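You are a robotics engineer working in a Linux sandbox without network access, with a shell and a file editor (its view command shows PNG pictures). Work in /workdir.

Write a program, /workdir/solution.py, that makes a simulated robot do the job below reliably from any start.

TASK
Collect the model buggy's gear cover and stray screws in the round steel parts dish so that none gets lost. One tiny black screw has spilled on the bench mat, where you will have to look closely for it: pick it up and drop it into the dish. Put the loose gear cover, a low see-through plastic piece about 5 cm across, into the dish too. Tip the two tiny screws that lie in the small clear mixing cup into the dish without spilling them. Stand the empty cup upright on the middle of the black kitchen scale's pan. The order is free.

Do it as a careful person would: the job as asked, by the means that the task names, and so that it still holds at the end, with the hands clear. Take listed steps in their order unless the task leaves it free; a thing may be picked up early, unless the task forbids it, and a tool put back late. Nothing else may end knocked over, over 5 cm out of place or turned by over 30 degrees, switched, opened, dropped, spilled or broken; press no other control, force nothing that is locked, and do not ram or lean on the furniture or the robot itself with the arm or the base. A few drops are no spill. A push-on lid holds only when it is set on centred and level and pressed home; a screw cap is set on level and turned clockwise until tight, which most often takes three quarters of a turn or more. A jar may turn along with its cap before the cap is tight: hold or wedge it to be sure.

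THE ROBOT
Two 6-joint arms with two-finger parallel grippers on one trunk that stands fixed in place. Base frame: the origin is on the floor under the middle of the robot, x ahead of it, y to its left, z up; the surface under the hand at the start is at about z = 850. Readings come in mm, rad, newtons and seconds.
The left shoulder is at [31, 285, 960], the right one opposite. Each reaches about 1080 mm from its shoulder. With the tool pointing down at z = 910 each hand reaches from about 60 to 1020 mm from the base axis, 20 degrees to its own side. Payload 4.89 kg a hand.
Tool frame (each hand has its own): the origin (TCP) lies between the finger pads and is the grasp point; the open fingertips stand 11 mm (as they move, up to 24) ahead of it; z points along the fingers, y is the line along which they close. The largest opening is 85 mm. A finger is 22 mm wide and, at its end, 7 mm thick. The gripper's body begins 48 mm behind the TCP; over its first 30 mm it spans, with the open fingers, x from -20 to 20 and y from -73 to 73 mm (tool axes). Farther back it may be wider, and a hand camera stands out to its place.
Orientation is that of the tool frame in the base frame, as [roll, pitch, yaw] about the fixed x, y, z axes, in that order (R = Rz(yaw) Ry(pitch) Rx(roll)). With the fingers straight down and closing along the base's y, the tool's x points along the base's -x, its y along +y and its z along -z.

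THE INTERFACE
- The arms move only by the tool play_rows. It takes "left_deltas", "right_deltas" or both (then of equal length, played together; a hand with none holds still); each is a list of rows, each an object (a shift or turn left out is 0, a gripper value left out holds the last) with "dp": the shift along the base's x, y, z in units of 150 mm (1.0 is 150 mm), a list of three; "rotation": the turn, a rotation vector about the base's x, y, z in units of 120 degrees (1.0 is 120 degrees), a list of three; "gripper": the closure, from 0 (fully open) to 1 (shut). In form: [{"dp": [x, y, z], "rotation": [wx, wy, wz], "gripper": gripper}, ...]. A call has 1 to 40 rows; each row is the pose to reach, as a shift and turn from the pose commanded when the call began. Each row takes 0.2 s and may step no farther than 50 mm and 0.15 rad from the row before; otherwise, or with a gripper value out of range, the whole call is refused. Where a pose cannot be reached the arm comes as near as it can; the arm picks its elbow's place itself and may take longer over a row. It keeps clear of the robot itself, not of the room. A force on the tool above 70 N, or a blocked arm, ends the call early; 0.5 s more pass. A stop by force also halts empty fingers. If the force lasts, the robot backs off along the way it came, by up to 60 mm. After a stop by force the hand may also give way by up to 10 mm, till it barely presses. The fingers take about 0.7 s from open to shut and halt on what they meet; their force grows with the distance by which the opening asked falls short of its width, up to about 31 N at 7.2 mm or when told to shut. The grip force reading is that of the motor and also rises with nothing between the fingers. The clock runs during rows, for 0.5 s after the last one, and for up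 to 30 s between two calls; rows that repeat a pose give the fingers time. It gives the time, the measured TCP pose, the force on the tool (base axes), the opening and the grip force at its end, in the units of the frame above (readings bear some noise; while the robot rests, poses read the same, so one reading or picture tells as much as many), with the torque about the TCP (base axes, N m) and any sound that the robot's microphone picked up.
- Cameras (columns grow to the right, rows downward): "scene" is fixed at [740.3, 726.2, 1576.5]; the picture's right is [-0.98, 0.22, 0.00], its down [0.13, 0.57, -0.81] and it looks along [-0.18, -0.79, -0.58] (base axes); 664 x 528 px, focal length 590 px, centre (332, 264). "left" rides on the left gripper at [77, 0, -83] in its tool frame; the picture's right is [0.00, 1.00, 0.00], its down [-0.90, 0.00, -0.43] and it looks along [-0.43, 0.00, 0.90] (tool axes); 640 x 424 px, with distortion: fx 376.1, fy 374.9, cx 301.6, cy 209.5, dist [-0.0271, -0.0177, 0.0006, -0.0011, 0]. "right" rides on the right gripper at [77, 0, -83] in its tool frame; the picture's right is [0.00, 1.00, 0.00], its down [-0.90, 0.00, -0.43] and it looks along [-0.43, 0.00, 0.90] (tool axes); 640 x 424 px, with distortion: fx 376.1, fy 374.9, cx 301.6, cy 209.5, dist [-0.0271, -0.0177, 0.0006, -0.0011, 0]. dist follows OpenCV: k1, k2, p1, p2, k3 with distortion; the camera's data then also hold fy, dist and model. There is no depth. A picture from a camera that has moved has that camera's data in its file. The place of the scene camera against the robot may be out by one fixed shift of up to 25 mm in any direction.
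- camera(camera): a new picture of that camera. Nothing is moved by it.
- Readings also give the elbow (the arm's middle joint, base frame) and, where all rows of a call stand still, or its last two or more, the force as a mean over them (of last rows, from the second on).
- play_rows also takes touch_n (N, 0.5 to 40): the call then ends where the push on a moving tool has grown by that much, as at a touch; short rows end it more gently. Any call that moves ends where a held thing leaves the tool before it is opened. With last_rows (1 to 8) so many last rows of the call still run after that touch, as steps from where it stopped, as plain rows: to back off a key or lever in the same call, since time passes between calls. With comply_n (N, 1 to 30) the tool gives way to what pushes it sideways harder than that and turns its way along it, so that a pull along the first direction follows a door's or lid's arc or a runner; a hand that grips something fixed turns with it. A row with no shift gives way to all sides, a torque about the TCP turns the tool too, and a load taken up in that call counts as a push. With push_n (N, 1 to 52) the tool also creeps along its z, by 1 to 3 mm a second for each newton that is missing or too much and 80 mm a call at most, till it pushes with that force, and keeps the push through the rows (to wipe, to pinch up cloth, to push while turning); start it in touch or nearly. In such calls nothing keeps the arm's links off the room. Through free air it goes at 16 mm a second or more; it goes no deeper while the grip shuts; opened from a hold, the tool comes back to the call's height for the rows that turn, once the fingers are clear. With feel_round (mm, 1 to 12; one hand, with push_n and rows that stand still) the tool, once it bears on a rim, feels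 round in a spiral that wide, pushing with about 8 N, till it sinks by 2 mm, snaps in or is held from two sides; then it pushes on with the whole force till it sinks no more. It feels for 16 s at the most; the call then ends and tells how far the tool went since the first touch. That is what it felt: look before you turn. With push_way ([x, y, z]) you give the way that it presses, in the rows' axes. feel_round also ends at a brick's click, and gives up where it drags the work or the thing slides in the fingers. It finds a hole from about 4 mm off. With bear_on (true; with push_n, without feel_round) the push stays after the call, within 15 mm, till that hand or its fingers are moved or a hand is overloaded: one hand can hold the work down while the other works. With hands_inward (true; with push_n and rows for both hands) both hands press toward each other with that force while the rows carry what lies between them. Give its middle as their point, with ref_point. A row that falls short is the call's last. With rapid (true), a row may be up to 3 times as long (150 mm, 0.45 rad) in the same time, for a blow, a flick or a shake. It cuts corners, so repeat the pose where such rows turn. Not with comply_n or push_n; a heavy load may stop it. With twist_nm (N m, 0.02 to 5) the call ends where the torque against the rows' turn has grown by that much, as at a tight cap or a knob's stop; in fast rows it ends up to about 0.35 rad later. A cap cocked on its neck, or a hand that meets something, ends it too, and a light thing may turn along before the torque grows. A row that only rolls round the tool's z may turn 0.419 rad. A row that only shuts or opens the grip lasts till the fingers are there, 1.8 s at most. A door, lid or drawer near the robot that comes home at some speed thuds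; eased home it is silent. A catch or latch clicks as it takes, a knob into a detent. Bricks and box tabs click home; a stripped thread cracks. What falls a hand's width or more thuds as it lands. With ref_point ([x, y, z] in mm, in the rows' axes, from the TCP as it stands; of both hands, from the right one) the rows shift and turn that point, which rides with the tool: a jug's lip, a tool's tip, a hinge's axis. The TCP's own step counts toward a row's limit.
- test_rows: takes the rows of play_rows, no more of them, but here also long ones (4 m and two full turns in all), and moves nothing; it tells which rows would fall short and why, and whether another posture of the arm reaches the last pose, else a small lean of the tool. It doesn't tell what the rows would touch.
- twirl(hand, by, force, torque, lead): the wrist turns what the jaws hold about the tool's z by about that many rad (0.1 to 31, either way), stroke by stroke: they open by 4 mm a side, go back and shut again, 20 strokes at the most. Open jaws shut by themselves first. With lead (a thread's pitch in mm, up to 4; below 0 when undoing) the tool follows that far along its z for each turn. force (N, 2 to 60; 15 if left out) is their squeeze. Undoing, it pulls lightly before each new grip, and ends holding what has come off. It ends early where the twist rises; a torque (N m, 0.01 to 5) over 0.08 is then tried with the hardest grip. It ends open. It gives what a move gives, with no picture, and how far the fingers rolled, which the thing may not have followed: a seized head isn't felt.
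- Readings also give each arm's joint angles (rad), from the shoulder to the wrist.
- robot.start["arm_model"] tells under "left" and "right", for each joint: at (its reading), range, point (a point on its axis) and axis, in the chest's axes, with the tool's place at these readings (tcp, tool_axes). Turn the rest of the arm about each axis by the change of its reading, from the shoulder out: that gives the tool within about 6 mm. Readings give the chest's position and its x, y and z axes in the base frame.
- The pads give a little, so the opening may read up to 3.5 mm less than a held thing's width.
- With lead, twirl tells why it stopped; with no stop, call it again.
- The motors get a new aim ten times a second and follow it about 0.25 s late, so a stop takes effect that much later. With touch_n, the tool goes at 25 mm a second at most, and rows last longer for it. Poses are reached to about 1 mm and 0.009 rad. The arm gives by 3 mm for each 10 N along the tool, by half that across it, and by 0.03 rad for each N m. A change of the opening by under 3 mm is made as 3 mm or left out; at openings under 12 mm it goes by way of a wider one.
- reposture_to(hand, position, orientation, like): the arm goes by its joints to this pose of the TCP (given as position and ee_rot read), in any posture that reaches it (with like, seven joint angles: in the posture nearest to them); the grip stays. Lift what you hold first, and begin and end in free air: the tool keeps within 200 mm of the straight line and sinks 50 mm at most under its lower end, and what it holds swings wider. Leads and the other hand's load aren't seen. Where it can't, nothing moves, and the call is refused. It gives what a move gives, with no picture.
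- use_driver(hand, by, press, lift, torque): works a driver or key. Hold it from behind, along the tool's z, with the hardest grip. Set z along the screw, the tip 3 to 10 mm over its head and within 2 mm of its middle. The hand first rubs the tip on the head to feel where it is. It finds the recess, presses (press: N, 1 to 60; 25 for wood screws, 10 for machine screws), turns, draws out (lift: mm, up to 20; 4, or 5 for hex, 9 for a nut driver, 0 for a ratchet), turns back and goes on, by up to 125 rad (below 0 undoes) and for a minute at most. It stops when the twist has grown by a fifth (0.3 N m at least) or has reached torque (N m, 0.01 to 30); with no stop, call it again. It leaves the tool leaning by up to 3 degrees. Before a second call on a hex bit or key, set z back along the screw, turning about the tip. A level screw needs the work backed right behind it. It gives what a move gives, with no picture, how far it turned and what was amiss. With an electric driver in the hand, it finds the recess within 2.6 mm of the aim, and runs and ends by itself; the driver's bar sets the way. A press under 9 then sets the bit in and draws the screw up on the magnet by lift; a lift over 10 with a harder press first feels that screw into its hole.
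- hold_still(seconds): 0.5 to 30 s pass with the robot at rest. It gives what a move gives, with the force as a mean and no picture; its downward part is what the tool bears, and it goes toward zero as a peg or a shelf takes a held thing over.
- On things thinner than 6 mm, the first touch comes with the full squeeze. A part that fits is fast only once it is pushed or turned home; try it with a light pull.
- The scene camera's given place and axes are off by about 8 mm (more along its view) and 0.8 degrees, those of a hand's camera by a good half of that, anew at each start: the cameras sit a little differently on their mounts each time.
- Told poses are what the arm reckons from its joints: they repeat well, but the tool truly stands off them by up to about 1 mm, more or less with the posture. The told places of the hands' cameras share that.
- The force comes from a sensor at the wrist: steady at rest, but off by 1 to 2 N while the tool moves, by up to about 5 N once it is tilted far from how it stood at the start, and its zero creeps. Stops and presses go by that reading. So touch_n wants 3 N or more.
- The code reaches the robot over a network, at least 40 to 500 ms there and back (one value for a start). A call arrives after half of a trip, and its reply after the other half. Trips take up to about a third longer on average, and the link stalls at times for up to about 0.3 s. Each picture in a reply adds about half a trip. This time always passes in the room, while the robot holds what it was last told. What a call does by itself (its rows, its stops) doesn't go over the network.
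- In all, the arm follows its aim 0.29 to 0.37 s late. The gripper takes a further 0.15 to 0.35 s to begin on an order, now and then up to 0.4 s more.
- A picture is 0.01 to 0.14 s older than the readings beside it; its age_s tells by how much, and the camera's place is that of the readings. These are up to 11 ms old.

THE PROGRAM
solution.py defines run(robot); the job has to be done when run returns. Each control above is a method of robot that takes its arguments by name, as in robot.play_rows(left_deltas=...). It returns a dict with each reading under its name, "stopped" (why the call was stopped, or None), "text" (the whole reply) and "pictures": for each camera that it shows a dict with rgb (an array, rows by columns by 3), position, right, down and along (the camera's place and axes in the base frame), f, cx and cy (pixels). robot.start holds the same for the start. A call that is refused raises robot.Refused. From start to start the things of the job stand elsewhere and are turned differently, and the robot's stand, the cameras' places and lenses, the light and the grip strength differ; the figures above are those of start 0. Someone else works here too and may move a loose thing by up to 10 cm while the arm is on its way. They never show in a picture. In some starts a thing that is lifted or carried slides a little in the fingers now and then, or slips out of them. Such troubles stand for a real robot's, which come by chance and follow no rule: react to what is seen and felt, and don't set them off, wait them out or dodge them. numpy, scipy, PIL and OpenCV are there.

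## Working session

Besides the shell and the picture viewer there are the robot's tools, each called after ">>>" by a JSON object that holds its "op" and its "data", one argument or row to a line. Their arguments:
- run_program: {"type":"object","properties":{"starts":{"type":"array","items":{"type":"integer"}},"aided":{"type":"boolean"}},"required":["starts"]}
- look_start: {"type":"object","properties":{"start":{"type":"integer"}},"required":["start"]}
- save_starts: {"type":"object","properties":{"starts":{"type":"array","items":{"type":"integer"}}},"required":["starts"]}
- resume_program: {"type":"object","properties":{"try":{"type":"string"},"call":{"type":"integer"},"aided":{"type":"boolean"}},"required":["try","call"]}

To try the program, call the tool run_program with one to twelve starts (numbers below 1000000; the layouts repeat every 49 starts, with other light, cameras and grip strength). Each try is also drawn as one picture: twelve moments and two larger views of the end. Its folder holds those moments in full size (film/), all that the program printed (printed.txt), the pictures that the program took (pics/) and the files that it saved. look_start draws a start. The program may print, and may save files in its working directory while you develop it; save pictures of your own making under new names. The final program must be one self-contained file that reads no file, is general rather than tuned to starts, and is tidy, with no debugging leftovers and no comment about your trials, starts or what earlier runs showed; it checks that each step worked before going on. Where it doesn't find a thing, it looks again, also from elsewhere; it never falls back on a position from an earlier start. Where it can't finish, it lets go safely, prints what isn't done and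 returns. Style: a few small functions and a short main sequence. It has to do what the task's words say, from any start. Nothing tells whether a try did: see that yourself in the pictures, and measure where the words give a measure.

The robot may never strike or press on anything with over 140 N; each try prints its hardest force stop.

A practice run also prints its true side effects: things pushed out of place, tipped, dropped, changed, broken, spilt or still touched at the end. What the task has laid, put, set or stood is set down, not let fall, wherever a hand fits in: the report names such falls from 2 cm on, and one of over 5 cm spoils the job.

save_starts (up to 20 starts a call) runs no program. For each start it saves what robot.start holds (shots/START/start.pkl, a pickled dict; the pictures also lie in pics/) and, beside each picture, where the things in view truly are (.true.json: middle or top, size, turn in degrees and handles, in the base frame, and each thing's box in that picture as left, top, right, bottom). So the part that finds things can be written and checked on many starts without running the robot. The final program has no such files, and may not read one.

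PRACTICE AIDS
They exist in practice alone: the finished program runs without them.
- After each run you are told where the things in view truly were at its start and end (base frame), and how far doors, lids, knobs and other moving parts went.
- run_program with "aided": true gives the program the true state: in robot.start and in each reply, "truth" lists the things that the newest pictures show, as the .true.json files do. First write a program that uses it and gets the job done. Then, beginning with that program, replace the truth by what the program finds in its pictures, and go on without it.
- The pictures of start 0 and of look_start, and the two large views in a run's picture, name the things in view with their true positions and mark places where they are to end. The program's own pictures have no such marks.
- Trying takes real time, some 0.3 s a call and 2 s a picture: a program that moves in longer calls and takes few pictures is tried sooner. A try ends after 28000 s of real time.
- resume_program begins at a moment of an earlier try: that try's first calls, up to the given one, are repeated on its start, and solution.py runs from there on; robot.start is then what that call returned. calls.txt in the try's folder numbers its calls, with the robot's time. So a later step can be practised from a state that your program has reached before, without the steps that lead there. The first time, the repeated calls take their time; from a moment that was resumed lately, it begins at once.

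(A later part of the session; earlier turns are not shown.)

```bash
cd /workdir; ls; ls dev runs; wc -l dev/sol.py; cat dev/sol.py | sed -n 1,400p
```

```text
dev
pics
runs
shots
solution.py
start0
dev:
base.py
collect.py
ed.py
fix_007_start1.pkl
fix_007_start2.pkl
fix_007_start3.pkl
fix_007_start4.pkl
fix_007_start5.pkl
fix_007_start6.pkl
geo.py
harness.py
ld.py
m.png
mk.sh
mont.py
per.py
prep.py
show.py
sol.py
sum.sh
t1.py
t10.py
t11.py
t12.py
t2.py
t3.py
t4.py
t5.py
t6.py
t7.py
t8.py
t9.py
vis.py

runs:
002_start0
003_start0
004_start0
005_start1
005_start2
005_start3
006_start0
007_start1
007_start2
007_start3
007_start4
007_start5
007_start6
008_start3
008_start5
009_start3
009_start5
010_start49
010_start50
010_start53
010_start55
010_start58
010_start59
768 dev/sol.py
"""Collect the stray screws and the gear cover in the parts dish, and stand the cup on the scale.

Lengths are in mm and angles in rad. A hand's pose is [x, y, z, heading, lean]: at lean 0 the
fingers point down and close across the heading; a lean swings their tips toward the heading.
Things are found by the way in which they hide or veil the weave of the bench mat.
"""
from collections import namedtuple
from contextlib import suppress
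from functools import cached_property
from itertools import combinations

import cv2
import numpy as np
from scipy import ndimage as ndi
from scipy.optimize import least_squares
from scipy.spatial.transform import Rotation as Rot

MAT = 850.0
WEAVE = np.array([[0.0269, 0.0806], [0.0806, -0.0269]])  # the mat's checks, in cycles per mm
DISH_FLOOR, DISH_RIM, PAN_HEIGHT, CUP_HEIGHT = 14, 42, 18, 55  # above the mat
PAN_AHEAD = 18  # the pan's middle from the scale's, away from the display
CAMERA = np.array([77.0, 0.0, -83.0])  # in the tool frame
CUP_LEAN, POUR_TILT = np.radians([50, 123])
OPEN, CELL, UP = 85.2, 2.0, np.array([0, 0, 1.0, 0, 0])
SURVEY = [(400, 390, 1130, 0), (560, 390, 1130, 0.3), (720, 390, 1130, 0), (860, 370, 1130, -0.3),
          (850, 130, 1130, -0.5), (720, 130, 1130, -0.3), (600, 130, 1130, -0.25), (560, 130, 1130, -0.25),
          (560, 130, 1130, 0), (540, 90, 1070, 0), (520, 130, 1070, 0.3), (400, 130, 1130, -0.3)]

# How a thing is held: the tool point that comes to it, that point's height, the opening before
# the grip and in it, the widths that prove the hold, and the radius of the load.
Grip = namedtuple('Grip', 'point height wide tight widths bulk')
GRIPS = {'screw': Grip((6, 0, 24.3), 1, 18, 0, (0.5, 7.5), 5),
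         'cup': Grip((0, 0, 3), 37, 70, 38, (39.5, 52), 45),
         'cover': Grip((0, 0, 22.5), 2, 70, 25, (27.5, 60), 35)}


class Mishap(Exception):
    """A step went wrong and has to be begun again."""


class Missing(Mishap):
    """A thing was not found, so the whole bench has to be looked over again."""


class Places(dict):
    def __missing__(self, name):
        raise Missing(f'the {name} was not found')


# ---------------------------------------------------------------- geometry

def unit(angle):
    return np.array([np.cos(angle), np.sin(angle)])


def distance(a, b):
    return np.linalg.norm(np.asarray(a)[..., :2] - np.asarray(b)[..., :2], axis=-1)


def tool_axes(heading, lean):
    return Rot.from_euler('yz', [-lean, heading]).as_matrix() @ np.diag([-1.0, 1.0, -1.0])


def grid(centre, half, step):
    spans = [np.arange(-h, h + step / 2, step) + c for c, h in zip(centre, np.broadcast_to(half, 2))]
    return np.stack(np.meshgrid(*spans, indexing='ij'), -1)


CHART = grid((700, -50), (460, 600), CELL)  # the part of the bench that is mapped
PATCH = grid((0, 0), 170, CELL)  # the ground of a template


def chart_value(layer, points):
    cells = np.moveaxis(points[..., :2] - CHART[0, 0], -1, 0) / CELL
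    return ndi.map_coordinates(layer, cells, order=0, mode='nearest')


def ring(inner, outer, points=PATCH):
    return (distance(points, (0, 0)) >= inner) & (distance(points, (0, 0)) <= outer)


def box(length, width, angle, points=PATCH):
    along, across = points @ unit(angle), points @ unit(angle + np.pi / 2)
    return (np.abs(along) <= length / 2) & (np.abs(across) <= width / 2)


def oval(length, width, angle):
    return np.hypot(PATCH @ unit(angle) / length, PATCH @ unit(angle + np.pi / 2) / width) <= 0.5


def gripper_outline(opening):
    """Points on the fingers, their links, the palm, the camera and the wrist, in the tool frame."""
    tip, half = np.interp(opening, [17, 42, 68, 85], [24.3, 22.2, 16.8, 11.1]), opening / 2
    parts = [((-11, 0, 11), (half, half + 9), tip), ((-11, 11), (half, half + 20), tip - 36),
             ((-20, 0, 20), (0, 25, 45, 62 + opening / 8), tip - 58), ((-56, -30, 30), (0, 25), -84),
             ((65, 88), (0, 22), -85), ((100,), (0, 22), -106), ((-60, 0, 60), (0, 30, 60), -200)]
    return np.array([(x, side * y, z) for xs, ys, z in parts for x in xs for y in ys for side in (1, -1)])


# ---------------------------------------------------------------- pictures

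def blur(image, sigma):
    return cv2.GaussianBlur(image.astype(np.float32), (0, 0), sigma)


def local_mean(image, where, sigma):
    return blur(image * where, sigma) / (blur(where, sigma) + 1e-9)


def over(layer, region):
    """The mean of a layer under a template's region, for every place of the template."""
    return cv2.filter2D(layer, -1, region / region.sum(), borderType=cv2.BORDER_CONSTANT)


def peaks(score, points, least, apart):
    """The places of a score's local maxima, best first."""
    top = (score == ndi.maximum_filter(score, apart)) & (score > least)
    return list(points[top][np.argsort(-score[top])])


class View:
    """A hand camera's picture. `mount` corrects the camera's place: a shift, and a turn times 500."""

    def __init__(self, picture, mount, opening, bulk):
        self.picture, self.mount = picture, mount
        v, u = np.indices(picture['rgb'].shape[:2])
        side, gap = np.abs(u - picture['cx']), 1.55 * opening - 12
        fingers = (v > 240) & (side > gap) & (side < gap + 85 + 1.6 * (v - 240))
        self.free = ~fingers & (np.hypot(side, v - 327) >= 3.7 * bulk)

    def frame(self, mount=None):
        mount = self.mount if mount is None else mount
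        axes = np.array([self.picture[key] for key in ('right', 'down', 'along')], float).T
        return self.picture['position'] + axes @ mount[:3], axes @ Rot.from_rotvec(mount[3:] / 500).as_matrix()

    def flat(self, points, height=0):
        """The log colours of a level grid of points, and which of them are seen."""
        (eye, axes), lens = self.frame(), self.picture
        drop, step = eye[2] - MAT - height, points[1, 0, 0] - points[0, 0, 0]
        x, y, z = np.moveaxis((points - eye[:2]) @ axes[:2] - drop * axes[2], -1, 0)
        x, y = x / np.maximum(z, 1), y / np.maximum(z, 1)
        k1, k2, p1, p2, k3 = lens['dist']
        r2 = np.minimum(x * x + y * y, 2)
        gain = 1 + r2 * (k1 + r2 * (k2 + r2 * k3))
        u = (x * gain + 2 * p1 * x * y + p2 * (r2 + 2 * x * x)) * lens['f'] + lens['cx']
        v = (y * gain + 2 * p2 * x * y + p1 * (r2 + 2 * y * y)) * lens['fy'] + lens['cy']
        source = np.dstack([blur(lens['rgb'], max(150 * step / drop, 0.3)), self.free])
        flat = cv2.remap(source, u.astype(np.float32), v.astype(np.float32), cv2.INTER_LINEAR)
        return np.log(flat[..., :3] + 15), (flat[..., 3] > 0.99) & (r2 < 2) & (distance(points, eye) < 1.9 * drop)

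    def relief(self, points):
        """The fine light and shade on the mat, and where it is seen."""
        rgb, seen = self.flat(points)
        grey, step = rgb.mean(2), points[1, 0, 0] - points[0, 0, 0]
        return (grey - local_mean(grey, seen, 6 / step)) * seen, seen

    @cached_property
    def layers(self):
        """For each cell of the chart: is it seen, bare mat, veiled by clear plastic, bright?"""
        rgb, seen = self.flat(CHART)
        grey, relief = rgb.mean(2), self.relief(CHART)[0]

        def mean(image, mm=4.5, where=seen):
            return local_mean(image, where, mm / CELL)

        waves = [2 * np.pi * CHART @ k for k in WEAVE]
        weave = np.minimum(*[np.hypot(mean(relief * np.cos(w)), mean(relief * np.sin(w))) for w in waves])
        purity = 2 * weave / np.sqrt(mean(relief ** 2) + 1e-4)
        mat = ndi.minimum_filter((purity > 0.75) & seen, 5)
        mat &= weave > 0.85 * mean(weave, 40, mat)
        woven = weave > 0.68 * mean(weave, 30, mat)
        lift = mean(grey) - mean(grey, 30, mat)
        tint = np.hypot(*[mean(hue, 3) - mean(hue, 30, mat) for hue in np.moveaxis(np.diff(rgb), -1, 0)])
        kinds = [seen, woven & (purity > 0.62), ~woven & (lift > 0.08) & (tint < 0.16), lift > 0.4]
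        return (np.dstack(kinds) & ndi.minimum_filter(seen, 5)[..., None]).astype(np.uint8)

    def layers_at(self, height):
        """The layers as they lie behind the points of a level plane."""
        eye = self.frame()[0]
        zoom = 1 - height / (eye[2] - MAT)
        row, column = (1 - zoom) * (eye[:2] - CHART[0, 0]) / CELL
        return cv2.warpAffine(self.layers, np.array([[zoom, 0, column], [0, zoom, row]]), CHART.shape[1::-1])


def calibrate(views):
    """Fit a camera's mount so that the weave lies alike in all its views, from near pairs to far."""
    mount, corners = views[0].mount, np.argwhere(np.ones((46, 60)))[:, ::-1].astype(np.float32) * 10

    def apart(a, b):
        (p, s), (q, t) = a.frame(), b.frame()
        return np.linalg.norm(p - q) + 300 * Rot.from_matrix(s @ t.T).magnitude()

    def rays(view, cells):
        eye, axes = view.frame()
        return (np.c_[CHART[0, 0] + CELL * cells[:, ::-1], np.full(len(cells), MAT)] - eye) @ axes

    def landing(view, directions, trial):
        eye, axes = view.frame(trial)
        directions = directions @ axes.T
        return eye[:2] + directions[:, :2] * (MAT - eye[2]) / directions[:, 2:]

    def misfit(change):
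        trial = mount + change
        gaps = [(landing(a, p, trial) - landing(b, q, trial)).ravel() for a, b, p, q in pairs]
        return np.concatenate(gaps + [0.05 * trial])

    mount[:] = 0
    for reach in (105, 180, 270, 340):
        pairs, reliefs = [], {view: view.relief(CHART) for view in views}
        for a, b in (pair for pair in combinations(views, 2) if apart(*pair) < reach):
            shared = ndi.minimum_filter(reliefs[a][1] & reliefs[b][1], 19)
            p = corners[shared[:460:10, :600:10].ravel()]
            if len(p) > 10:
                images = [np.clip(128 + 150 * reliefs[view][0], 0, 255).astype(np.uint8) for view in (a, b)]
                q, found, error = cv2.calcOpticalFlowPyrLK(*images, p, None, winSize=(17, 17), maxLevel=0)
                good = (found[:, 0] > 0) & (error[:, 0] < 14)
                pairs.append((a, b, rays(a, p[good]), rays(b, q[good])))
        fit = least_squares(misfit, np.zeros(6), bounds=(-30 - mount, 30 - mount), loss='cauchy', f_scale=0.5)
        mount += 0.999 * fit.x
    print('misfit', np.percentile(np.abs(fit.fun), [50, 75, 90]).round(2).tolist())
    if np.median(np.abs(fit.fun)) > 0.8:
        raise Mishap('the views of the mat do not fit together')


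def level(views, height):
    """The views' vote, from -1 to 1, on a level plane: is a point filled, veiled, bright?"""
    seen, bare, veiled, bright = np.moveaxis(sum(v.layers_at(height).astype(np.float32) for v in views), -1, 0)
    return np.array([seen - 2 * bare, 2 * veiled - seen, 2 * bright - seen]) / np.maximum(seen, 1)


def skyline(views):
    """How high things may stand in each cell: up to where some view sees bare mat behind them."""
    standing = np.array([~np.any([v.layers_at(h)[..., 1] for v in views], 0) for h in range(0, 240, 6)])
    tops = 6.0 * np.logical_and.accumulate(standing).sum(0)
    tops[:np.argmax(np.mean(tops == 0, 1) > 0.3) + 3] = 0  # nothing stands before the bench's edge
    return tops


# ---------------------------------------------------------------- finding things

def match_dish(views):
    filled, bright = level(views, DISH_RIM)[0], level(views, DISH_FLOOR)[2]
    yield (over(filled, ring(62, 80)) - over(filled, ring(82, 96)) + over(bright, ring(0, 58))) / 3, 0


def match_scale(views):
    filled = level(views, PAN_HEIGHT)[0]
    for angle in np.radians(range(-90, 90, 5)):
        yield (over(filled, box(226, 176, angle)) - over(filled, box(256, 206, angle) & ~box(230, 180, angle))) / 2, angle


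def match_cup(views):
    (filled, mouth, _), foot = level(views, CUP_HEIGHT - 2), level(views, 4)[1]
    yield (over(mouth, ring(0, 22)) + over(foot, ring(0, 16)) - over(filled, ring(25, 35))) / 3, 0


def match_cover(views):
    filled, veiled, _ = level(views, 8)
    for angle in np.radians(range(-90, 90, 15)):
        inside, around = oval(56, 40, angle), oval(80, 64, angle) & ~oval(62, 46, angle)
        yield (over(filled + veiled, inside) - over(filled, around)) / 3, angle


# For each thing: its templates, the least score from close by, the range to look from, and the aims along the heading.
THINGS = {'dish': (match_dish, 0.33, 225, [0]), 'scale': (match_scale, 0.7, 380, [-55, 55]),
          'cup': (match_cup, 0.65, 195, [0]), 'cover': (match_cover, 0.66, 170, [0])}


def find(name, views, allowed):
    """A thing's [x, y, angle] at its best match in the allowed cells, or None."""
    match, least = THINGS[name][:2]
    least = 0.55 if len(views) > 2 else least
    score, angle = max(((score * allowed, angle) for score, angle in match(views)), key=lambda m: m[0].max())
    return np.r_[peaks(score, CHART, least, 9)[0], angle] if score.max() > least else None


def pan_middle(scale, views):
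    """The pan lies off the scale's middle, away from the display, which is bright in every view."""
    bright = level(views, PAN_HEIGHT)[2] > 0.7
    ends = [way * unit(scale[2]) for way in (1, -1)]
    display = [bright[box(24, 56, scale[2], CHART - scale[:2] + 80 * end)].mean() for end in ends]
    return ends[int(display[1] > display[0] + 0.1)]


def oddness(view, points):
    """What is left of a view when the weave is filtered out, as multiples of the mat's usual rest."""
    relief, seen = view.relief(points)
    step, bare = points[1, 0, 0] - points[0, 0, 0], chart_value(view.layers[..., 1], points) > 0
    if not bare.any():
        return 0 * relief, bare

    def smooth(spectrum, width):
        return ndi.gaussian_filter(spectrum, width * step * np.array(seen.shape), mode='wrap')

    power = smooth(np.abs(np.fft.fft2(relief * blur(bare, 4 / step) ** 2)) ** 2, 0.008) + 1e-9
    gain = np.minimum(1, 1.2 * np.exp(smooth(np.log(power), 0.05)) / power)
    rest = np.fft.ifft2(np.fft.fft2(relief) * gain).real
    return rest / (np.median(np.abs(rest[bare])) + 1e-9), ndi.minimum_filter(seen, int(12 / step), mode='constant')


def screws_on_mat(views, points, least):
    """Small, mostly dark specks that stand out from bare mat all round them, best first."""
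    step, speck, stir, count = points[1, 0, 0] - points[0, 0, 0], 0, 0, 0
    for view in views:
        rest, seen = oddness(view, points)
        speck += seen * np.log(blur(rest ** 2 * np.where(rest < 0, 1, 0.3), 1.3 / step) + 1)
        stir += seen * np.log(blur(rest ** 2, 1.3 / step) + 1)
        count += seen
    enough, count = count > len(views) // 10, np.maximum(count, 1)
    around = cv2.dilate(np.where(enough, stir / count, 4), ring(6.5, 10, grid((0, 0), 10, step)).astype(np.uint8))
    score = np.exp((speck / count - np.maximum(around, 2.5)) / 2)
    bare = chart_value(over(level(views, 0)[0], ring(10, 20)), points) < -0.3
    return peaks(score * bare * enough, points, least, int(12 / step))


def screws_on_floor(view, centre, radius, height):
    """Round dark spots on the light floor of the dish or the cup."""
    points = grid(centre, radius + 8, 0.5)
    grey = view.flat(points, height)[0].mean(2)
    xx, yy, xy = (2.8 ** 2 * ndi.gaussian_filter(grey, 2.8, order) for order in ((2, 0), (0, 2), (1, 1)))
    hollow = (xx + yy) / 2 - np.hypot((xx - yy) / 2, xy)
    return peaks(hollow * (distance(points, centre) < radius), points, 0.08, 11)


def cup_on_pan(view, pan):
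    """Where the light rim of an upright cup shows near the pan's middle, or None."""
    points, patch = grid(pan, 80, 0.5), grid((0, 0), 28, 0.5)
    rgb, seen = view.flat(points, PAN_HEIGHT + CUP_HEIGHT)
    rim = np.clip(blur(rgb.mean(2), 1) - blur(rgb.mean(2), 4), -0.1, 0.1) * ndi.minimum_filter(seen, 15)
    score = np.max([over(rim, ring(r - 0.5, r + 0.5, patch)) for r in (21, 21.5, 22, 22.5, 23)], 0)
    return next(iter(peaks(score, points, 0.05, 21)), None)


def cover_in_dish(view, dish):
    """Whether fine edges enclose a patch of the cover's size on the dish's smooth floor."""
    points = grid(dish, 64, 0.5)
    grey = view.flat(points, DISH_FLOOR + 4)[0].mean(2)
    edges = (blur(np.abs(blur(grey, 1) - blur(grey, 2)), 1) > 0.012) & (distance(points, dish) < 55)
    patches = ndi.label(ndi.binary_fill_holes(ndi.binary_closing(edges, iterations=3)))[0]
    return np.bincount(patches.ravel())[1:].max(initial=0) / 4 > 700


# ---------------------------------------------------------------- moving

class Hand:
    def __init__(self, robot, name, side):
        self.robot, self.name, self.side = robot, name, side
        self.base, self.mount = np.array([60.0, 420.0 * side]), np.zeros(6)
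        self.load = self.taken_at = None
        self.read(robot.start)

    def read(self, reply):
        self.axes = Rot.from_euler('xyz', reply[self.name + '_ee_rot']).as_matrix()
        heading = np.arctan2(-self.axes[0, 1], self.axes[1, 1])
        lean = np.arctan2(self.axes[:2, 2] @ unit(heading), -self.axes[2, 2])
        self.pose = np.r_[reply[self.name + '_position'], heading, lean]
        self.opening = reply[self.name + '_grip_width']

    @property
    def bulk(self):
        return GRIPS[self.load].bulk if self.load else 0

    def look(self):
        picture = self.robot.camera(camera=self.name)['pictures'][self.name]
        return View(picture, self.mount, self.opening, self.bulk)

    def outward(self, point):
        return np.arctan2(point[1] - self.base[1], point[0] - self.base[0])

    def reaches(self, pose):
        """Whether upper arm and forearm span the way from the shoulder to the wrist."""
        z = tool_axes(*pose[3:])[:, 2]
        wrist = pose[:3] - 242 * z
        radius = max(distance(wrist, self.base), 128)
        tilt = np.arctan2(z[:2] @ unit(self.outward(wrist) + self.side * np.arcsin(127 / radius)), -z[2])
        return np.hypot(np.sqrt(radius ** 2 - 127 ** 2) - 100 * np.cos(tilt), wrist[2] - 960 - 100 * np.sin(tilt)) < 806

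    def leaned(self, pose):
        """The pose with as much more lean as the arm needs to reach it."""
        pose = np.array(pose, float)
        while not self.reaches(pose) and pose[4] < 0.7:
            pose[4] += 0.02
        return pose

    def rows(self, pose, step, turn):
        change = pose - self.pose
        count = np.ceil(max(np.linalg.norm(change[:3]) / step, np.linalg.norm(change[3:]) / turn, 1))
        rows = []
        for part in np.linspace(0, 1, int(min(count, 34)) + 1)[1:]:
            rotation = Rot.from_matrix(tool_axes(*(self.pose + part * change)[3:]) @ self.axes.T).as_rotvec()
            rows.append({'dp': list(part * change[:3] / 150), 'rotation': list(rotation / np.radians(120))})
        return rows

    def play(self, rows, **limits):
        """Play rows and tell whether they ended at a touch; any other stop is a mishap."""
        reply = self.robot.play_rows(**{self.name + '_deltas': rows}, **limits)
        self.read(reply)
        stop = reply['stopped'] or ''
        if self.load and ('left the tool' in stop or self.opening < GRIPS[self.load].widths[0]):
            name, self.load = self.load, None
```

```bash
cd /workdir; cat dev/sol.py | sed -n 400,800p; echo ------; cat dev/harness.py; cat dev/mk.sh dev/sum.sh dev/ld.py dev/ed.py
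```

```text
            name, self.load = self.load, None
            raise Mishap(f'the {name} slipped out of the fingers')
        if stop and 'as was asked' not in stop:
            raise Mishap(stop)
        return bool(stop)

    def move(self, pose, step=40, turn=0.12, **limits):
        """Go straight to a pose; True if a touch ended the move."""
        for slack in (0.2, 3, 3, 4):
            if np.linalg.norm((pose - self.pose) * [1, 1, 1, 50, 50]) < slack:
                return False
            rows = self.rows(pose, step, turn)
            if self.play(rows + rows[-1:], **limits):
                return True
        raise Mishap('the arm cannot reach its place')

    def set_opening(self, opening):
        self.play([{'gripper': 1 - opening / OPEN}] * 4)


class Bench:
    """The two hands, and what is known of the things on the bench."""

    def __init__(self, robot):
        self.hands = [Hand(robot, 'left', 1), Hand(robot, 'right', -1)]
        self.places, self.views, self.tops = Places(), [], np.zeros(CHART.shape[:2])
        self.possible = {name: np.ones(CHART.shape[:2], bool) for name in THINGS}
        self.cup_floor, self.screws, self.lost_at = 0, [], None

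    def survey(self):
        """Picture the whole bench from above with both hands, and map it."""
        self.views, self.places = [], Places({'cup': self.places['cup']} if self.cup_floor else {})
        for hand in self.hands:
            self.park()
            views = []
            for x, y, z, heading in SURVEY:
                hand.move(hand.leaned([x, y * hand.side, z, heading * hand.side, 0]))
                views.append(hand.look())
            calibrate(views)
            self.views += views
        self.tops = skyline(self.views)
        for name in THINGS:
            if name in self.places or self.sight(name, self.views, self.possible[name]):
                self.tops[self.footprint(name, 14)] = 0

    def sight(self, name, views, allowed):
        """Note where the views show a thing, apart from the others; False if they don't show it."""
        for other in self.places.keys() - {name, 'cup' if self.cup_floor else name}:
            allowed = allowed & ~self.footprint(other, 10)
        place = find(name, views, allowed)
        if place is not None:
            self.places[name] = place
        return place is not None

    def footprint(self, name, margin=0):
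        place = self.places[name]
        if name == 'scale':
            return box(220 + 2 * margin, 170 + 2 * margin, place[2], CHART - place[:2])
        return distance(CHART, place) < margin + {'dish': 76, 'cup': 23, 'cover': 26}[name]

    def heights(self, spread, without=()):
        """The height of all that stands on the mat, widened by a spread."""
        tops = self.tops.copy()
        for name, top in (('scale', PAN_HEIGHT + 3), ('dish', DISH_RIM), ('cover', 20), ('cup', CUP_HEIGHT + self.cup_floor)):
            if name in self.places and name not in without:
                tops[self.footprint(name)] = top
        return MAT + cv2.dilate(tops, ring(0, spread, grid((0, 0), spread, CELL)).astype(np.uint8))

    def hand_for(self, *points):
        """The hand that is nearer to the points; the other one is parked."""
        hand = min(self.hands, key=lambda h: max(distance(p, h.base) for p in points))
        self.park(but=hand)
        return hand

    def park(self, but=None):
        for hand in self.hands:
            home = np.array([260, 540 * hand.side, 1200, 0, 0], float)
            if hand is not but and distance(hand.pose, home) > 10:
                self.hover(hand, home)

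    def hover(self, hand, goal, via=()):
        """Rise as far as the way needs, and go across to the goal or to a point above it."""
        heights, outline = self.heights(16), gripper_outline(hand.opening)
        stops = [hand.pose, *[np.r_[point, MAT, (hand.pose + goal)[3:] / 2] for point in via], goal]
        way = [a + part * (b - a) for a, b in zip(stops, stops[1:]) for part in np.linspace(0, 1, 30)]
        safe = max(pose[2] - clearance(pose, outline, heights) for pose in way) + 20 + hand.bulk / 2
        for stop in stops:
            hand.move(hand.leaned(stop + max(safe - stop[2], 0) * UP))

    def look_at(self, hand, point, reach, turn=0.0, via=()):
        """Picture a point of the mat from about `reach` mm above, or from higher where things stand."""
        heights, heading = self.heights(16), hand.outward(point) + turn
        slant = 0.16 if hand.bulk > 20 else 0.25
        eye = CAMERA + np.array([-np.sin(slant), 0, np.cos(slant)]) * np.arange(reach, 500, 20)[:, None]
        poses = [aimed(hand, np.r_[point[:2], MAT], tool_point, heading) for tool_point in eye]
        clear = [p for p in poses if hand.reaches(p) and clearance(p, gripper_outline(hand.opening), heights) > 12 + hand.bulk / 2]
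        if not clear:
            raise Mishap('there is no room to look from')
        self.hover(hand, clear[0], via)
        hand.move(clear[0])
        return hand.look()

    def locate(self, hand, name, via=()):
        """Look at a thing from close by until it is seen where it was thought to be."""
        reach, aims = THINGS[name][2:]
        for turn in (0, 0.3, -0.3, 0.15, -0.15):
            thought = self.places[name]
            ahead = unit(hand.outward(thought) + turn)
            views = [self.look_at(hand, thought[:2] + aim * ahead, reach, turn, () if turn else via) for aim in aims]
            if not self.sight(name, views, distance(CHART, thought) < 130):
                self.search(hand, name, thought)
            elif distance(self.places[name], thought) < 9:
                return views[-1]
        self.possible[name] &= distance(CHART, thought) > 20
        raise Missing(f'the {name} is not seen clearly')

    def search(self, hand, name, near):
        """Look for a thing from higher up and from three sides of a point."""
        aims = [near[:2] + 70 * unit(hand.outward(near) + side) for side in (-1.6, np.pi, 1.6)]
        if not self.sight(name, [self.look_at(hand, aim, 340) for aim in aims], distance(CHART, near) < 220):
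            raise Missing(f'the {name} is not where it was looked for')

    def detour(self, start, goal):
        """A point to carry a thing by, so that it stays over bare mat as far as it can."""
        cluttered = (self.heights(24) > MAT).astype(float)
        points = grid((start[:2] + goal[:2]) / 2, 150, 25).reshape(-1, 2)
        parts = np.linspace(0, 1, 40)[:, None, None]
        cost = sum(distance(points, end) * (1 + 5 * chart_value(cluttered, end[:2] + parts * (points - end[:2])).mean(0))
                   for end in (start, goal))
        return [points[np.argmin(cost)]]


def clearance(pose, outline, heights):
    points = pose[:3] + outline @ tool_axes(*pose[3:]).T
    return np.min(points[:, 2] - chart_value(heights, points))


def aimed(hand, point, tool_point, heading, lean=0.0):
    """The pose with the least lean that brings a point of the tool to a point of the room."""
    while True:
        pose = np.r_[point - tool_axes(heading, lean) @ tool_point, heading, lean]
        if hand.reaches(pose) or lean > 0.7:
            return pose
        lean += 0.02


def grip_pose(bench, hand, name, place, floor=0, lean=0.0):
    """The pose to hold a thing at a place that leaves the hand most room."""
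    grip, poses = GRIPS[name], []
    maps = [bench.heights(spread, without=[name]) for spread in (4, 10, 18, 28)]
    for turn in np.radians(range(-90, 91, 10)):
        pose = aimed(hand, np.r_[place[:2], MAT + floor + grip.height], grip.point, hand.outward(place) + turn, lean)
        if name == 'cover':
            pose[2] += 11 * np.sin(pose[4])
        crowding = sum(max(0, (8 if name == 'cup' else 0) - clearance(pose, gripper_outline(grip.wide), heights)) for heights in maps)
        askew = abs(np.sin(pose[3] - place[2])) if name == 'cover' else 0
        if hand.reaches(pose):
            poses.append((crowding + 60 * pose[4] + 4 * abs(turn) + 10 * askew, pose))
    if not poses:
        raise Mishap(f'the {name} is out of reach')
    return min(poses, key=lambda entry: entry[0])[1]


def pick_up(bench, hand, name, pose):
    grip = GRIPS[name]
    bench.hover(hand, pose)
    hand.set_opening(grip.wide)
    if hand.move(pose + (8 if name == 'screw' else 0) * UP, step=5, touch_n=4):
        raise Mishap(f'the fingers met something on their way to the {name}')
    if name == 'screw':
        hand.move(pose - 6 * UP, step=1.5, touch_n=3)
        hand.move(hand.pose + 0.3 * UP)
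    hand.set_opening(grip.tight)
    if not grip.widths[0] < hand.opening < grip.widths[1]:
        raise Mishap(f'the fingers missed the {name}')
    hand.load, hand.taken_at = name, hand.pose
    bench.places.pop(name, None)
    hand.move(hand.leaned(hand.pose + 25 * UP), step=12)


def set_down(bench, hand, pose):
    """Lower what the hand holds until it rests, let go and rise."""
    bench.hover(hand, pose)
    early = hand.move(pose + 18 * UP, step=5, touch_n=4)
    if early or not hand.move(pose - 10 * UP, step=1.5, touch_n=3):
        raise Mishap(f'the {hand.load} did not come to rest at the right height')
    let_go(hand)


def let_go(hand):
    hand.load = None
    hand.set_opening(min(hand.opening + 16, OPEN))
    hand.move(hand.leaned(hand.pose + 55 * UP), step=15)
    hand.set_opening(OPEN)


def recover(bench):
    """After a mishap: put back what is still held, and clear the hands."""
    for hand in bench.hands:
        if hand.load:
            with suppress(Mishap):
                set_down(bench, hand, hand.taken_at)
            bench.lost_at = hand.pose
        if hand.opening < OPEN - 3:
            bench.lost_at = hand.pose
            with suppress(Mishap):
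                let_go(hand)


# ---------------------------------------------------------------- the steps

def count_screws(bench, wanted):
    """Whether the dish shows so many screws, seen from up to three sides."""
    hand = bench.hand_for(bench.places['dish'])
    for turn in (0, 0.9, -0.9):
        view = bench.look_at(hand, bench.places['dish'], 200, turn) if turn else bench.locate(hand, 'dish')
        bench.screws = screws_on_floor(view, bench.places['dish'], 64, DISH_FLOOR + 2)
        if len(bench.screws) >= wanted:
            return True
    return False


def seek_screw(bench, spots):
    """Look closely at one spot after another, until two views agree on a screw."""
    for spot in spots:
        hand = bench.hand_for(spot, bench.places['dish'])
        try:
            view = bench.look_at(hand, spot, 180)
        except Mishap:
            continue
        for speck in screws_on_mat([view], grid(spot, 128, 0.5), 1.8)[:3]:
            view = bench.look_at(hand, speck, 145, 0.3)
            for screw in screws_on_mat([view], grid(speck, 128, 0.5), 2.0):
                if distance(screw, speck) < 6:
                    return hand, screw
    return None, None


def mat_spots(bench, near, radius):
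    """Spots from which to scan the bare mat around a point, nearest first."""
    spots = grid(near, 720, 120).reshape(-1, 2)
    bare = chart_value(over((bench.tops == 0).astype(float), ring(0, 70)), spots) > 0.3
    within = np.min([distance(spots, hand.base) for hand in bench.hands], 0) < 1000
    spots = spots[bare & within & (spots[:, 0] > 330) & (np.abs(spots[:, 1]) < 600) & (distance(spots, near) <= radius)]
    return sorted(spots, key=lambda spot: distance(spot, near))


def carry_screw(bench, hand, screw):
    pick_up(bench, hand, 'screw', grip_pose(bench, hand, 'screw', screw))
    bench.locate(hand, 'dish', bench.detour(screw, bench.places['dish']))
    dish = bench.places['dish']
    spot = np.r_[dish[:2] + 22 * unit(hand.outward(dish)), MAT + DISH_FLOOR + 6]
    pose = aimed(hand, spot, GRIPS['screw'].point, hand.outward(dish))
    bench.hover(hand, pose)
    hand.move(pose, step=5, touch_n=4)
    let_go(hand)


def collect_screw(bench):
    if bench.lost_at is None:
        spots = screws_on_mat(bench.views, grid((700, -50), (460, 600), 1), 0.7)[:5]
        spots += mat_spots(bench, (700, 0), 700)
    elif distance(bench.lost_at, bench.places['dish']) < 150 and count_screws(bench, 1):
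        return
    else:
        spots = mat_spots(bench, bench.lost_at[:2], 700)
    hand, screw = seek_screw(bench, spots)
    if hand:
        carry_screw(bench, hand, screw)
    if not count_screws(bench, 1):
        raise Mishap('the spilled screw is not seen in the dish')


def pour(bench, hand):
    """Tip the cup over the dish's middle, with its lip low, and right it again."""
    bench.locate(hand, 'dish')
    dish = bench.places['dish']
    heading = hand.outward(dish) + hand.side * np.pi / 2
    pose = np.r_[dish[:2] - 15 * unit(heading), MAT + 76, heading, CUP_LEAN - POUR_TILT]
    above = np.r_[pose[:2], pose[2] + 40, heading, 0]
    bench.hover(hand, above)
    hand.move(np.r_[pose[:4], CUP_LEAN - np.pi / 2], step=20, turn=0.1)
    hand.move(pose, turn=0.05)
    hand.play([{}] * 6)
    hand.move(above)


def empty_cup(bench):
    hand = bench.hand_for(bench.places['dish'])
    if 'cup' not in bench.places and bench.lost_at is not None:
        bench.search(hand, 'cup', bench.lost_at)
    if not bench.cup_floor:
        bench.locate(hand, 'cup')
    pick_up(bench, hand, 'cup', grip_pose(bench, hand, 'cup', bench.places['cup'], bench.cup_floor, CUP_LEAN))
    bench.cup_floor = 0
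    pour(bench, hand)
    ahead = pan_middle(bench.places['scale'], bench.views)
    bench.locate(hand, 'scale')
    pan = bench.places['scale'][:2] + PAN_AHEAD * ahead
    set_down(bench, hand, grip_pose(bench, hand, 'cup', pan, PAN_HEIGHT, CUP_LEAN))
    for turn in (0, 0.4, -0.4):
        view = bench.look_at(hand, pan + 25 * unit(hand.outward(pan) + np.pi), 220, turn)
        cup = cup_on_pan(view, pan)
        if cup is not None:
            break
    else:
        raise Mishap('the cup is not seen upright on the pan')
    bench.places['cup'], bench.cup_floor = np.r_[cup, 0], PAN_HEIGHT
    if distance(cup, pan) > 15 or screws_on_floor(view, cup, 16, PAN_HEIGHT + 3):
        raise Mishap('the cup is not empty or not in the middle of the pan')


def check_pour(bench):
    if count_screws(bench, 3):
        return
    hand, screw = seek_screw(bench, mat_spots(bench, bench.places['dish'][:2], 180))
    if hand:
        carry_screw(bench, hand, screw)
        raise Mishap('a screw lay beside the dish')
    print(f'Only {len(bench.screws)} screws can be told apart in the dish; none lies around it.')


def holds_cover(bench):
    hand = bench.hand_for(bench.places['dish'])
    view = bench.locate(hand, 'dish')
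    dish = bench.places['dish']
    return cover_in_dish(view, dish) or any(cover_in_dish(bench.look_at(hand, dish, 200, turn), dish) for turn in (0.9, -0.9))


def collect_cover(bench):
    if 'cover' not in bench.places and bench.lost_at is not None:
        if holds_cover(bench):
            return
        bench.search(bench.hand_for(bench.lost_at), 'cover', bench.lost_at)
    hand = bench.hand_for(bench.places['cover'], bench.places['dish'])
    bench.locate(hand, 'cover')
    lean = grip_pose(bench, hand, 'cover', bench.places['dish'], DISH_RIM)[4]
    pick_up(bench, hand, 'cover', grip_pose(bench, hand, 'cover', bench.places['cover'], lean=lean))
    bench.locate(hand, 'dish', bench.detour(hand.pose, bench.places['dish']))
    dish, taken = bench.places['dish'], hand.taken_at
    spots = [dish[:2] + 14 * unit(angle) for angle in np.radians(range(0, 360, 30))]
    spot = max(spots, key=lambda s: min([distance(s, screw) for screw in bench.screws], default=0))
    point = np.r_[spot, MAT + DISH_FLOOR + 2 + 11 * np.sin(taken[4])]
    set_down(bench, hand, aimed(hand, point, GRIPS['cover'].point, hand.outward(dish), taken[4]))
    if not holds_cover(bench):
        raise Mishap('the cover is not seen in the dish')


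def attempt(bench, step, tries=6):
    """Try a step until its own checks pass, with a new survey whenever something is missing."""
    bench.lost_at, unmapped = None, not bench.views
    for _ in range(tries):
        try:
            if unmapped:
                bench.survey()
                unmapped = False
            return step(bench)
        except Mishap as mishap:
            print(f'{step.__name__}: {mishap}')
            unmapped |= isinstance(mishap, Missing)
            recover(bench)
    print(f'Not done: {step.__name__}.')


def run(robot):
    bench = Bench(robot)
    for step in (collect_screw, empty_cup, check_pour, collect_cover):
        attempt(bench, step)
    bench.park()
------


# ======== development harness
import pickle as _pk, traceback as _tb, builtins as _bi
np.set_printoptions(precision=1, suppress=True, linewidth=200)
_LOG, _PICS, _T, _NOW = [], [], {}, [0.0]
_NAMES = {'dish': 'steel parts dish', 'cup': 'mixing cup', 'cover': 'clear gear cover', 'scale': 'kitchen scale', 'screw': 'motor screw'}
def _log(*a): _LOG.append('%6.1f p%d ' % (_NOW[0], len(_PICS)) + ' '.join(str(x) for x in a))
def print(*a): _log('##', *a); a[0] == 'misfit' or _bi.print('%.0fs' % _NOW[0], *a)
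def _err(name, p):
    t = _T.get(_NAMES[name]); return None if t is None or p is None else np.round(np.asarray(p[:2]) - t['centre'][:2], 1)
class _Robot:
    def __init__(s, r): s.r, s.start, s.Refused = r, r.start, r.Refused; s.note(r.start)
    def note(s, rep):
        for t in rep.get('truth') or []: _T[t['name']] = t
        _NOW[0] = rep.get('time_s', _NOW[0])
        if rep.get('stopped') and 'as was asked' not in rep['stopped']: _log('STOP', rep['stopped'], rep['left_position'], rep['right_position'])
        for k in rep:
            if 'sound' in k or 'heard' in k: _log('SOUND', rep[k])
        s.last = rep; return rep
    def __getattr__(s, n): return lambda **k: s.note(getattr(s.r, n)(**k))
def _wrap(owner, name, after):
    f = owner[name] if isinstance(owner, dict) else getattr(owner, name)
    def g(*a, **k):
        r = f(*a, **k); after(r, *a, **k); return r
    g.__name__ = name
    owner.__setitem__(name, g) if isinstance(owner, dict) else setattr(owner, name, g)
def _deg(p): return np.r_[p[:3], np.degrees(p[3:])].round()
_G = globals()
_wrap(Hand, 'look', lambda v, h: _PICS.append(dict(pic=v.picture, mount=h.mount, opening=h.opening, bulk=h.bulk, hand=h.name, pose=h.pose, truth=h.robot.last.get('truth'))))
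_wrap(Hand, 'move', lambda r, h, pose, **k: (r or np.linalg.norm(pose[:3]-h.pose[:3]) > 2) and _log('touch' if r else 'short', _deg(pose), _deg(h.pose)))
_wrap(Hand, 'set_opening', lambda r, h, o: o < 40 and _log('grip', o, h.opening))
_wrap(_G, 'calibrate', lambda r, v: _log('mount', v[0].mount))
_wrap(_G, 'find', lambda r, n, v, al: _log('find', n, len(v), r, 'score %.2f' % max((s*al).max() for s, _ in THINGS[n][0](v)), 'err', _err(n, r)))
_TOP = [0]
_wrap(_G, 'peaks', lambda r, sc, p, l, a: _TOP.__setitem__(0, np.sort(sc[(sc == ndi.maximum_filter(sc, a))])[::-1][:3].round(3).tolist()))
_wrap(_G, 'screws_on_mat', lambda r, v, p, l: _log('specks', len(v), l, *r[:3], np.round(_TOP[0], 1), 'err', _err('screw', r[0] if r else None)))
_wrap(_G, 'screws_on_floor', lambda r, v, c, rad, h: _log('floor', rad, *[p - c[:2] for p in r], ['%.2f' % t for t in _TOP[0]]))
_wrap(_G, 'cup_on_pan', lambda r, v, p: _log('on pan', r, p, ['%.3f' % t for t in _TOP[0]]))
_wrap(_G, 'cover_in_dish', lambda r, v, p: _log('cover in dish', r))
_wrap(_G, 'grip_pose', lambda r, b, h, n, p, *a, **k: _log('grip pose', n, h.name, _deg(r), 'turn', round(np.degrees(r[3]-h.outward(p))), [round(clearance(r, gripper_outline(GRIPS[n].wide), b.heights(s, without=[n]))) for s in (4, 10, 18, 28)]))
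_wrap(Bench, 'detour', lambda r, b, s, g: _log('detour', s[:2], r, g[:2]))
_run = run
def run(robot):
    try: _run(_Robot(robot))
    except Exception: _bi.print(_tb.format_exc())
    finally:
        _bi.print('end %.0fs %d pics' % (_NOW[0], len(_PICS)))
        open('log.txt', 'w').write('\n'.join(_LOG) + '\n'); _pk.dump(_PICS, open('views.pkl', 'wb'))
#!/bin/sh
cd /workdir; cat dev/sol.py dev/harness.py > solution.py; python3 -c "import ast;ast.parse(open('solution.py').read())" && echo built
#!/bin/sh
# short digest of logs
for d in /workdir/runs/$1_*; do echo "== $d"; grep -E "$2" $d/log.txt | cut -c1-${3:-150}; done
import pickle, numpy as np, sys
sys.path.insert(0,'/workdir/dev')
from mont import mont
f8=lambda x,a,b:(255*np.clip((np.nan_to_num(x)-a)/(b-a),0,1)).astype(np.uint8)
def load7(S,n):
    import os
    if not os.path.exists(f'/workdir/dev/fix_007_start{n}.pkl'):
        import prep; prep.loadc(f'007_start{n}')
    fix=pickle.load(open(f'/workdir/dev/fix_007_start{n}.pkl','rb'))
    V=[]
    for p in pickle.load(open(f'/workdir/runs/007_start{n}/scan.pkl','rb')):
        v=S.View(p,fix[p['hand']],p['width']); v.tag=p['tag']; V.append(v)
    return V
def tru(V,name):
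    for v in V:
        for t in v.pic['truth']:
            if t['name']==name: return np.array(t.get('centre',t.get('top')))[:2]
def views(S,run):
    V=[]
    for p in pickle.load(open(f'/workdir/runs/{run}/views.pkl','rb')):
        v=S.View(p['pic'],p['mount'],p['opening'],p['bulk']); v.p=p; V.append(v)
    return V
def col(v,P,h=0): 
    rgb,ok=v.flat(P,h); return (np.clip(np.exp(rgb)-15,0,255)*ok[...,None]).astype(np.uint8)[...,::-1].copy()
class Ed:
    def __init__(s,f='/workdir/dev/sol.py'): s.f=f; s.s=open(f).read()
    def rep(s,a,b):
        assert s.s.count(a)==1,(s.s.count(a),a); s.s=s.s.replace(a,b)
    def span(s,a,b,new):
        assert s.s.count(a)==1,(s.s.count(a),a); i=s.s.index(a); j=s.s.index(b,i+1) if b else len(s.s); s.s=s.s[:i]+new+s.s[j:]
    def save(s): open(s.f,'w').write(s.s)
```

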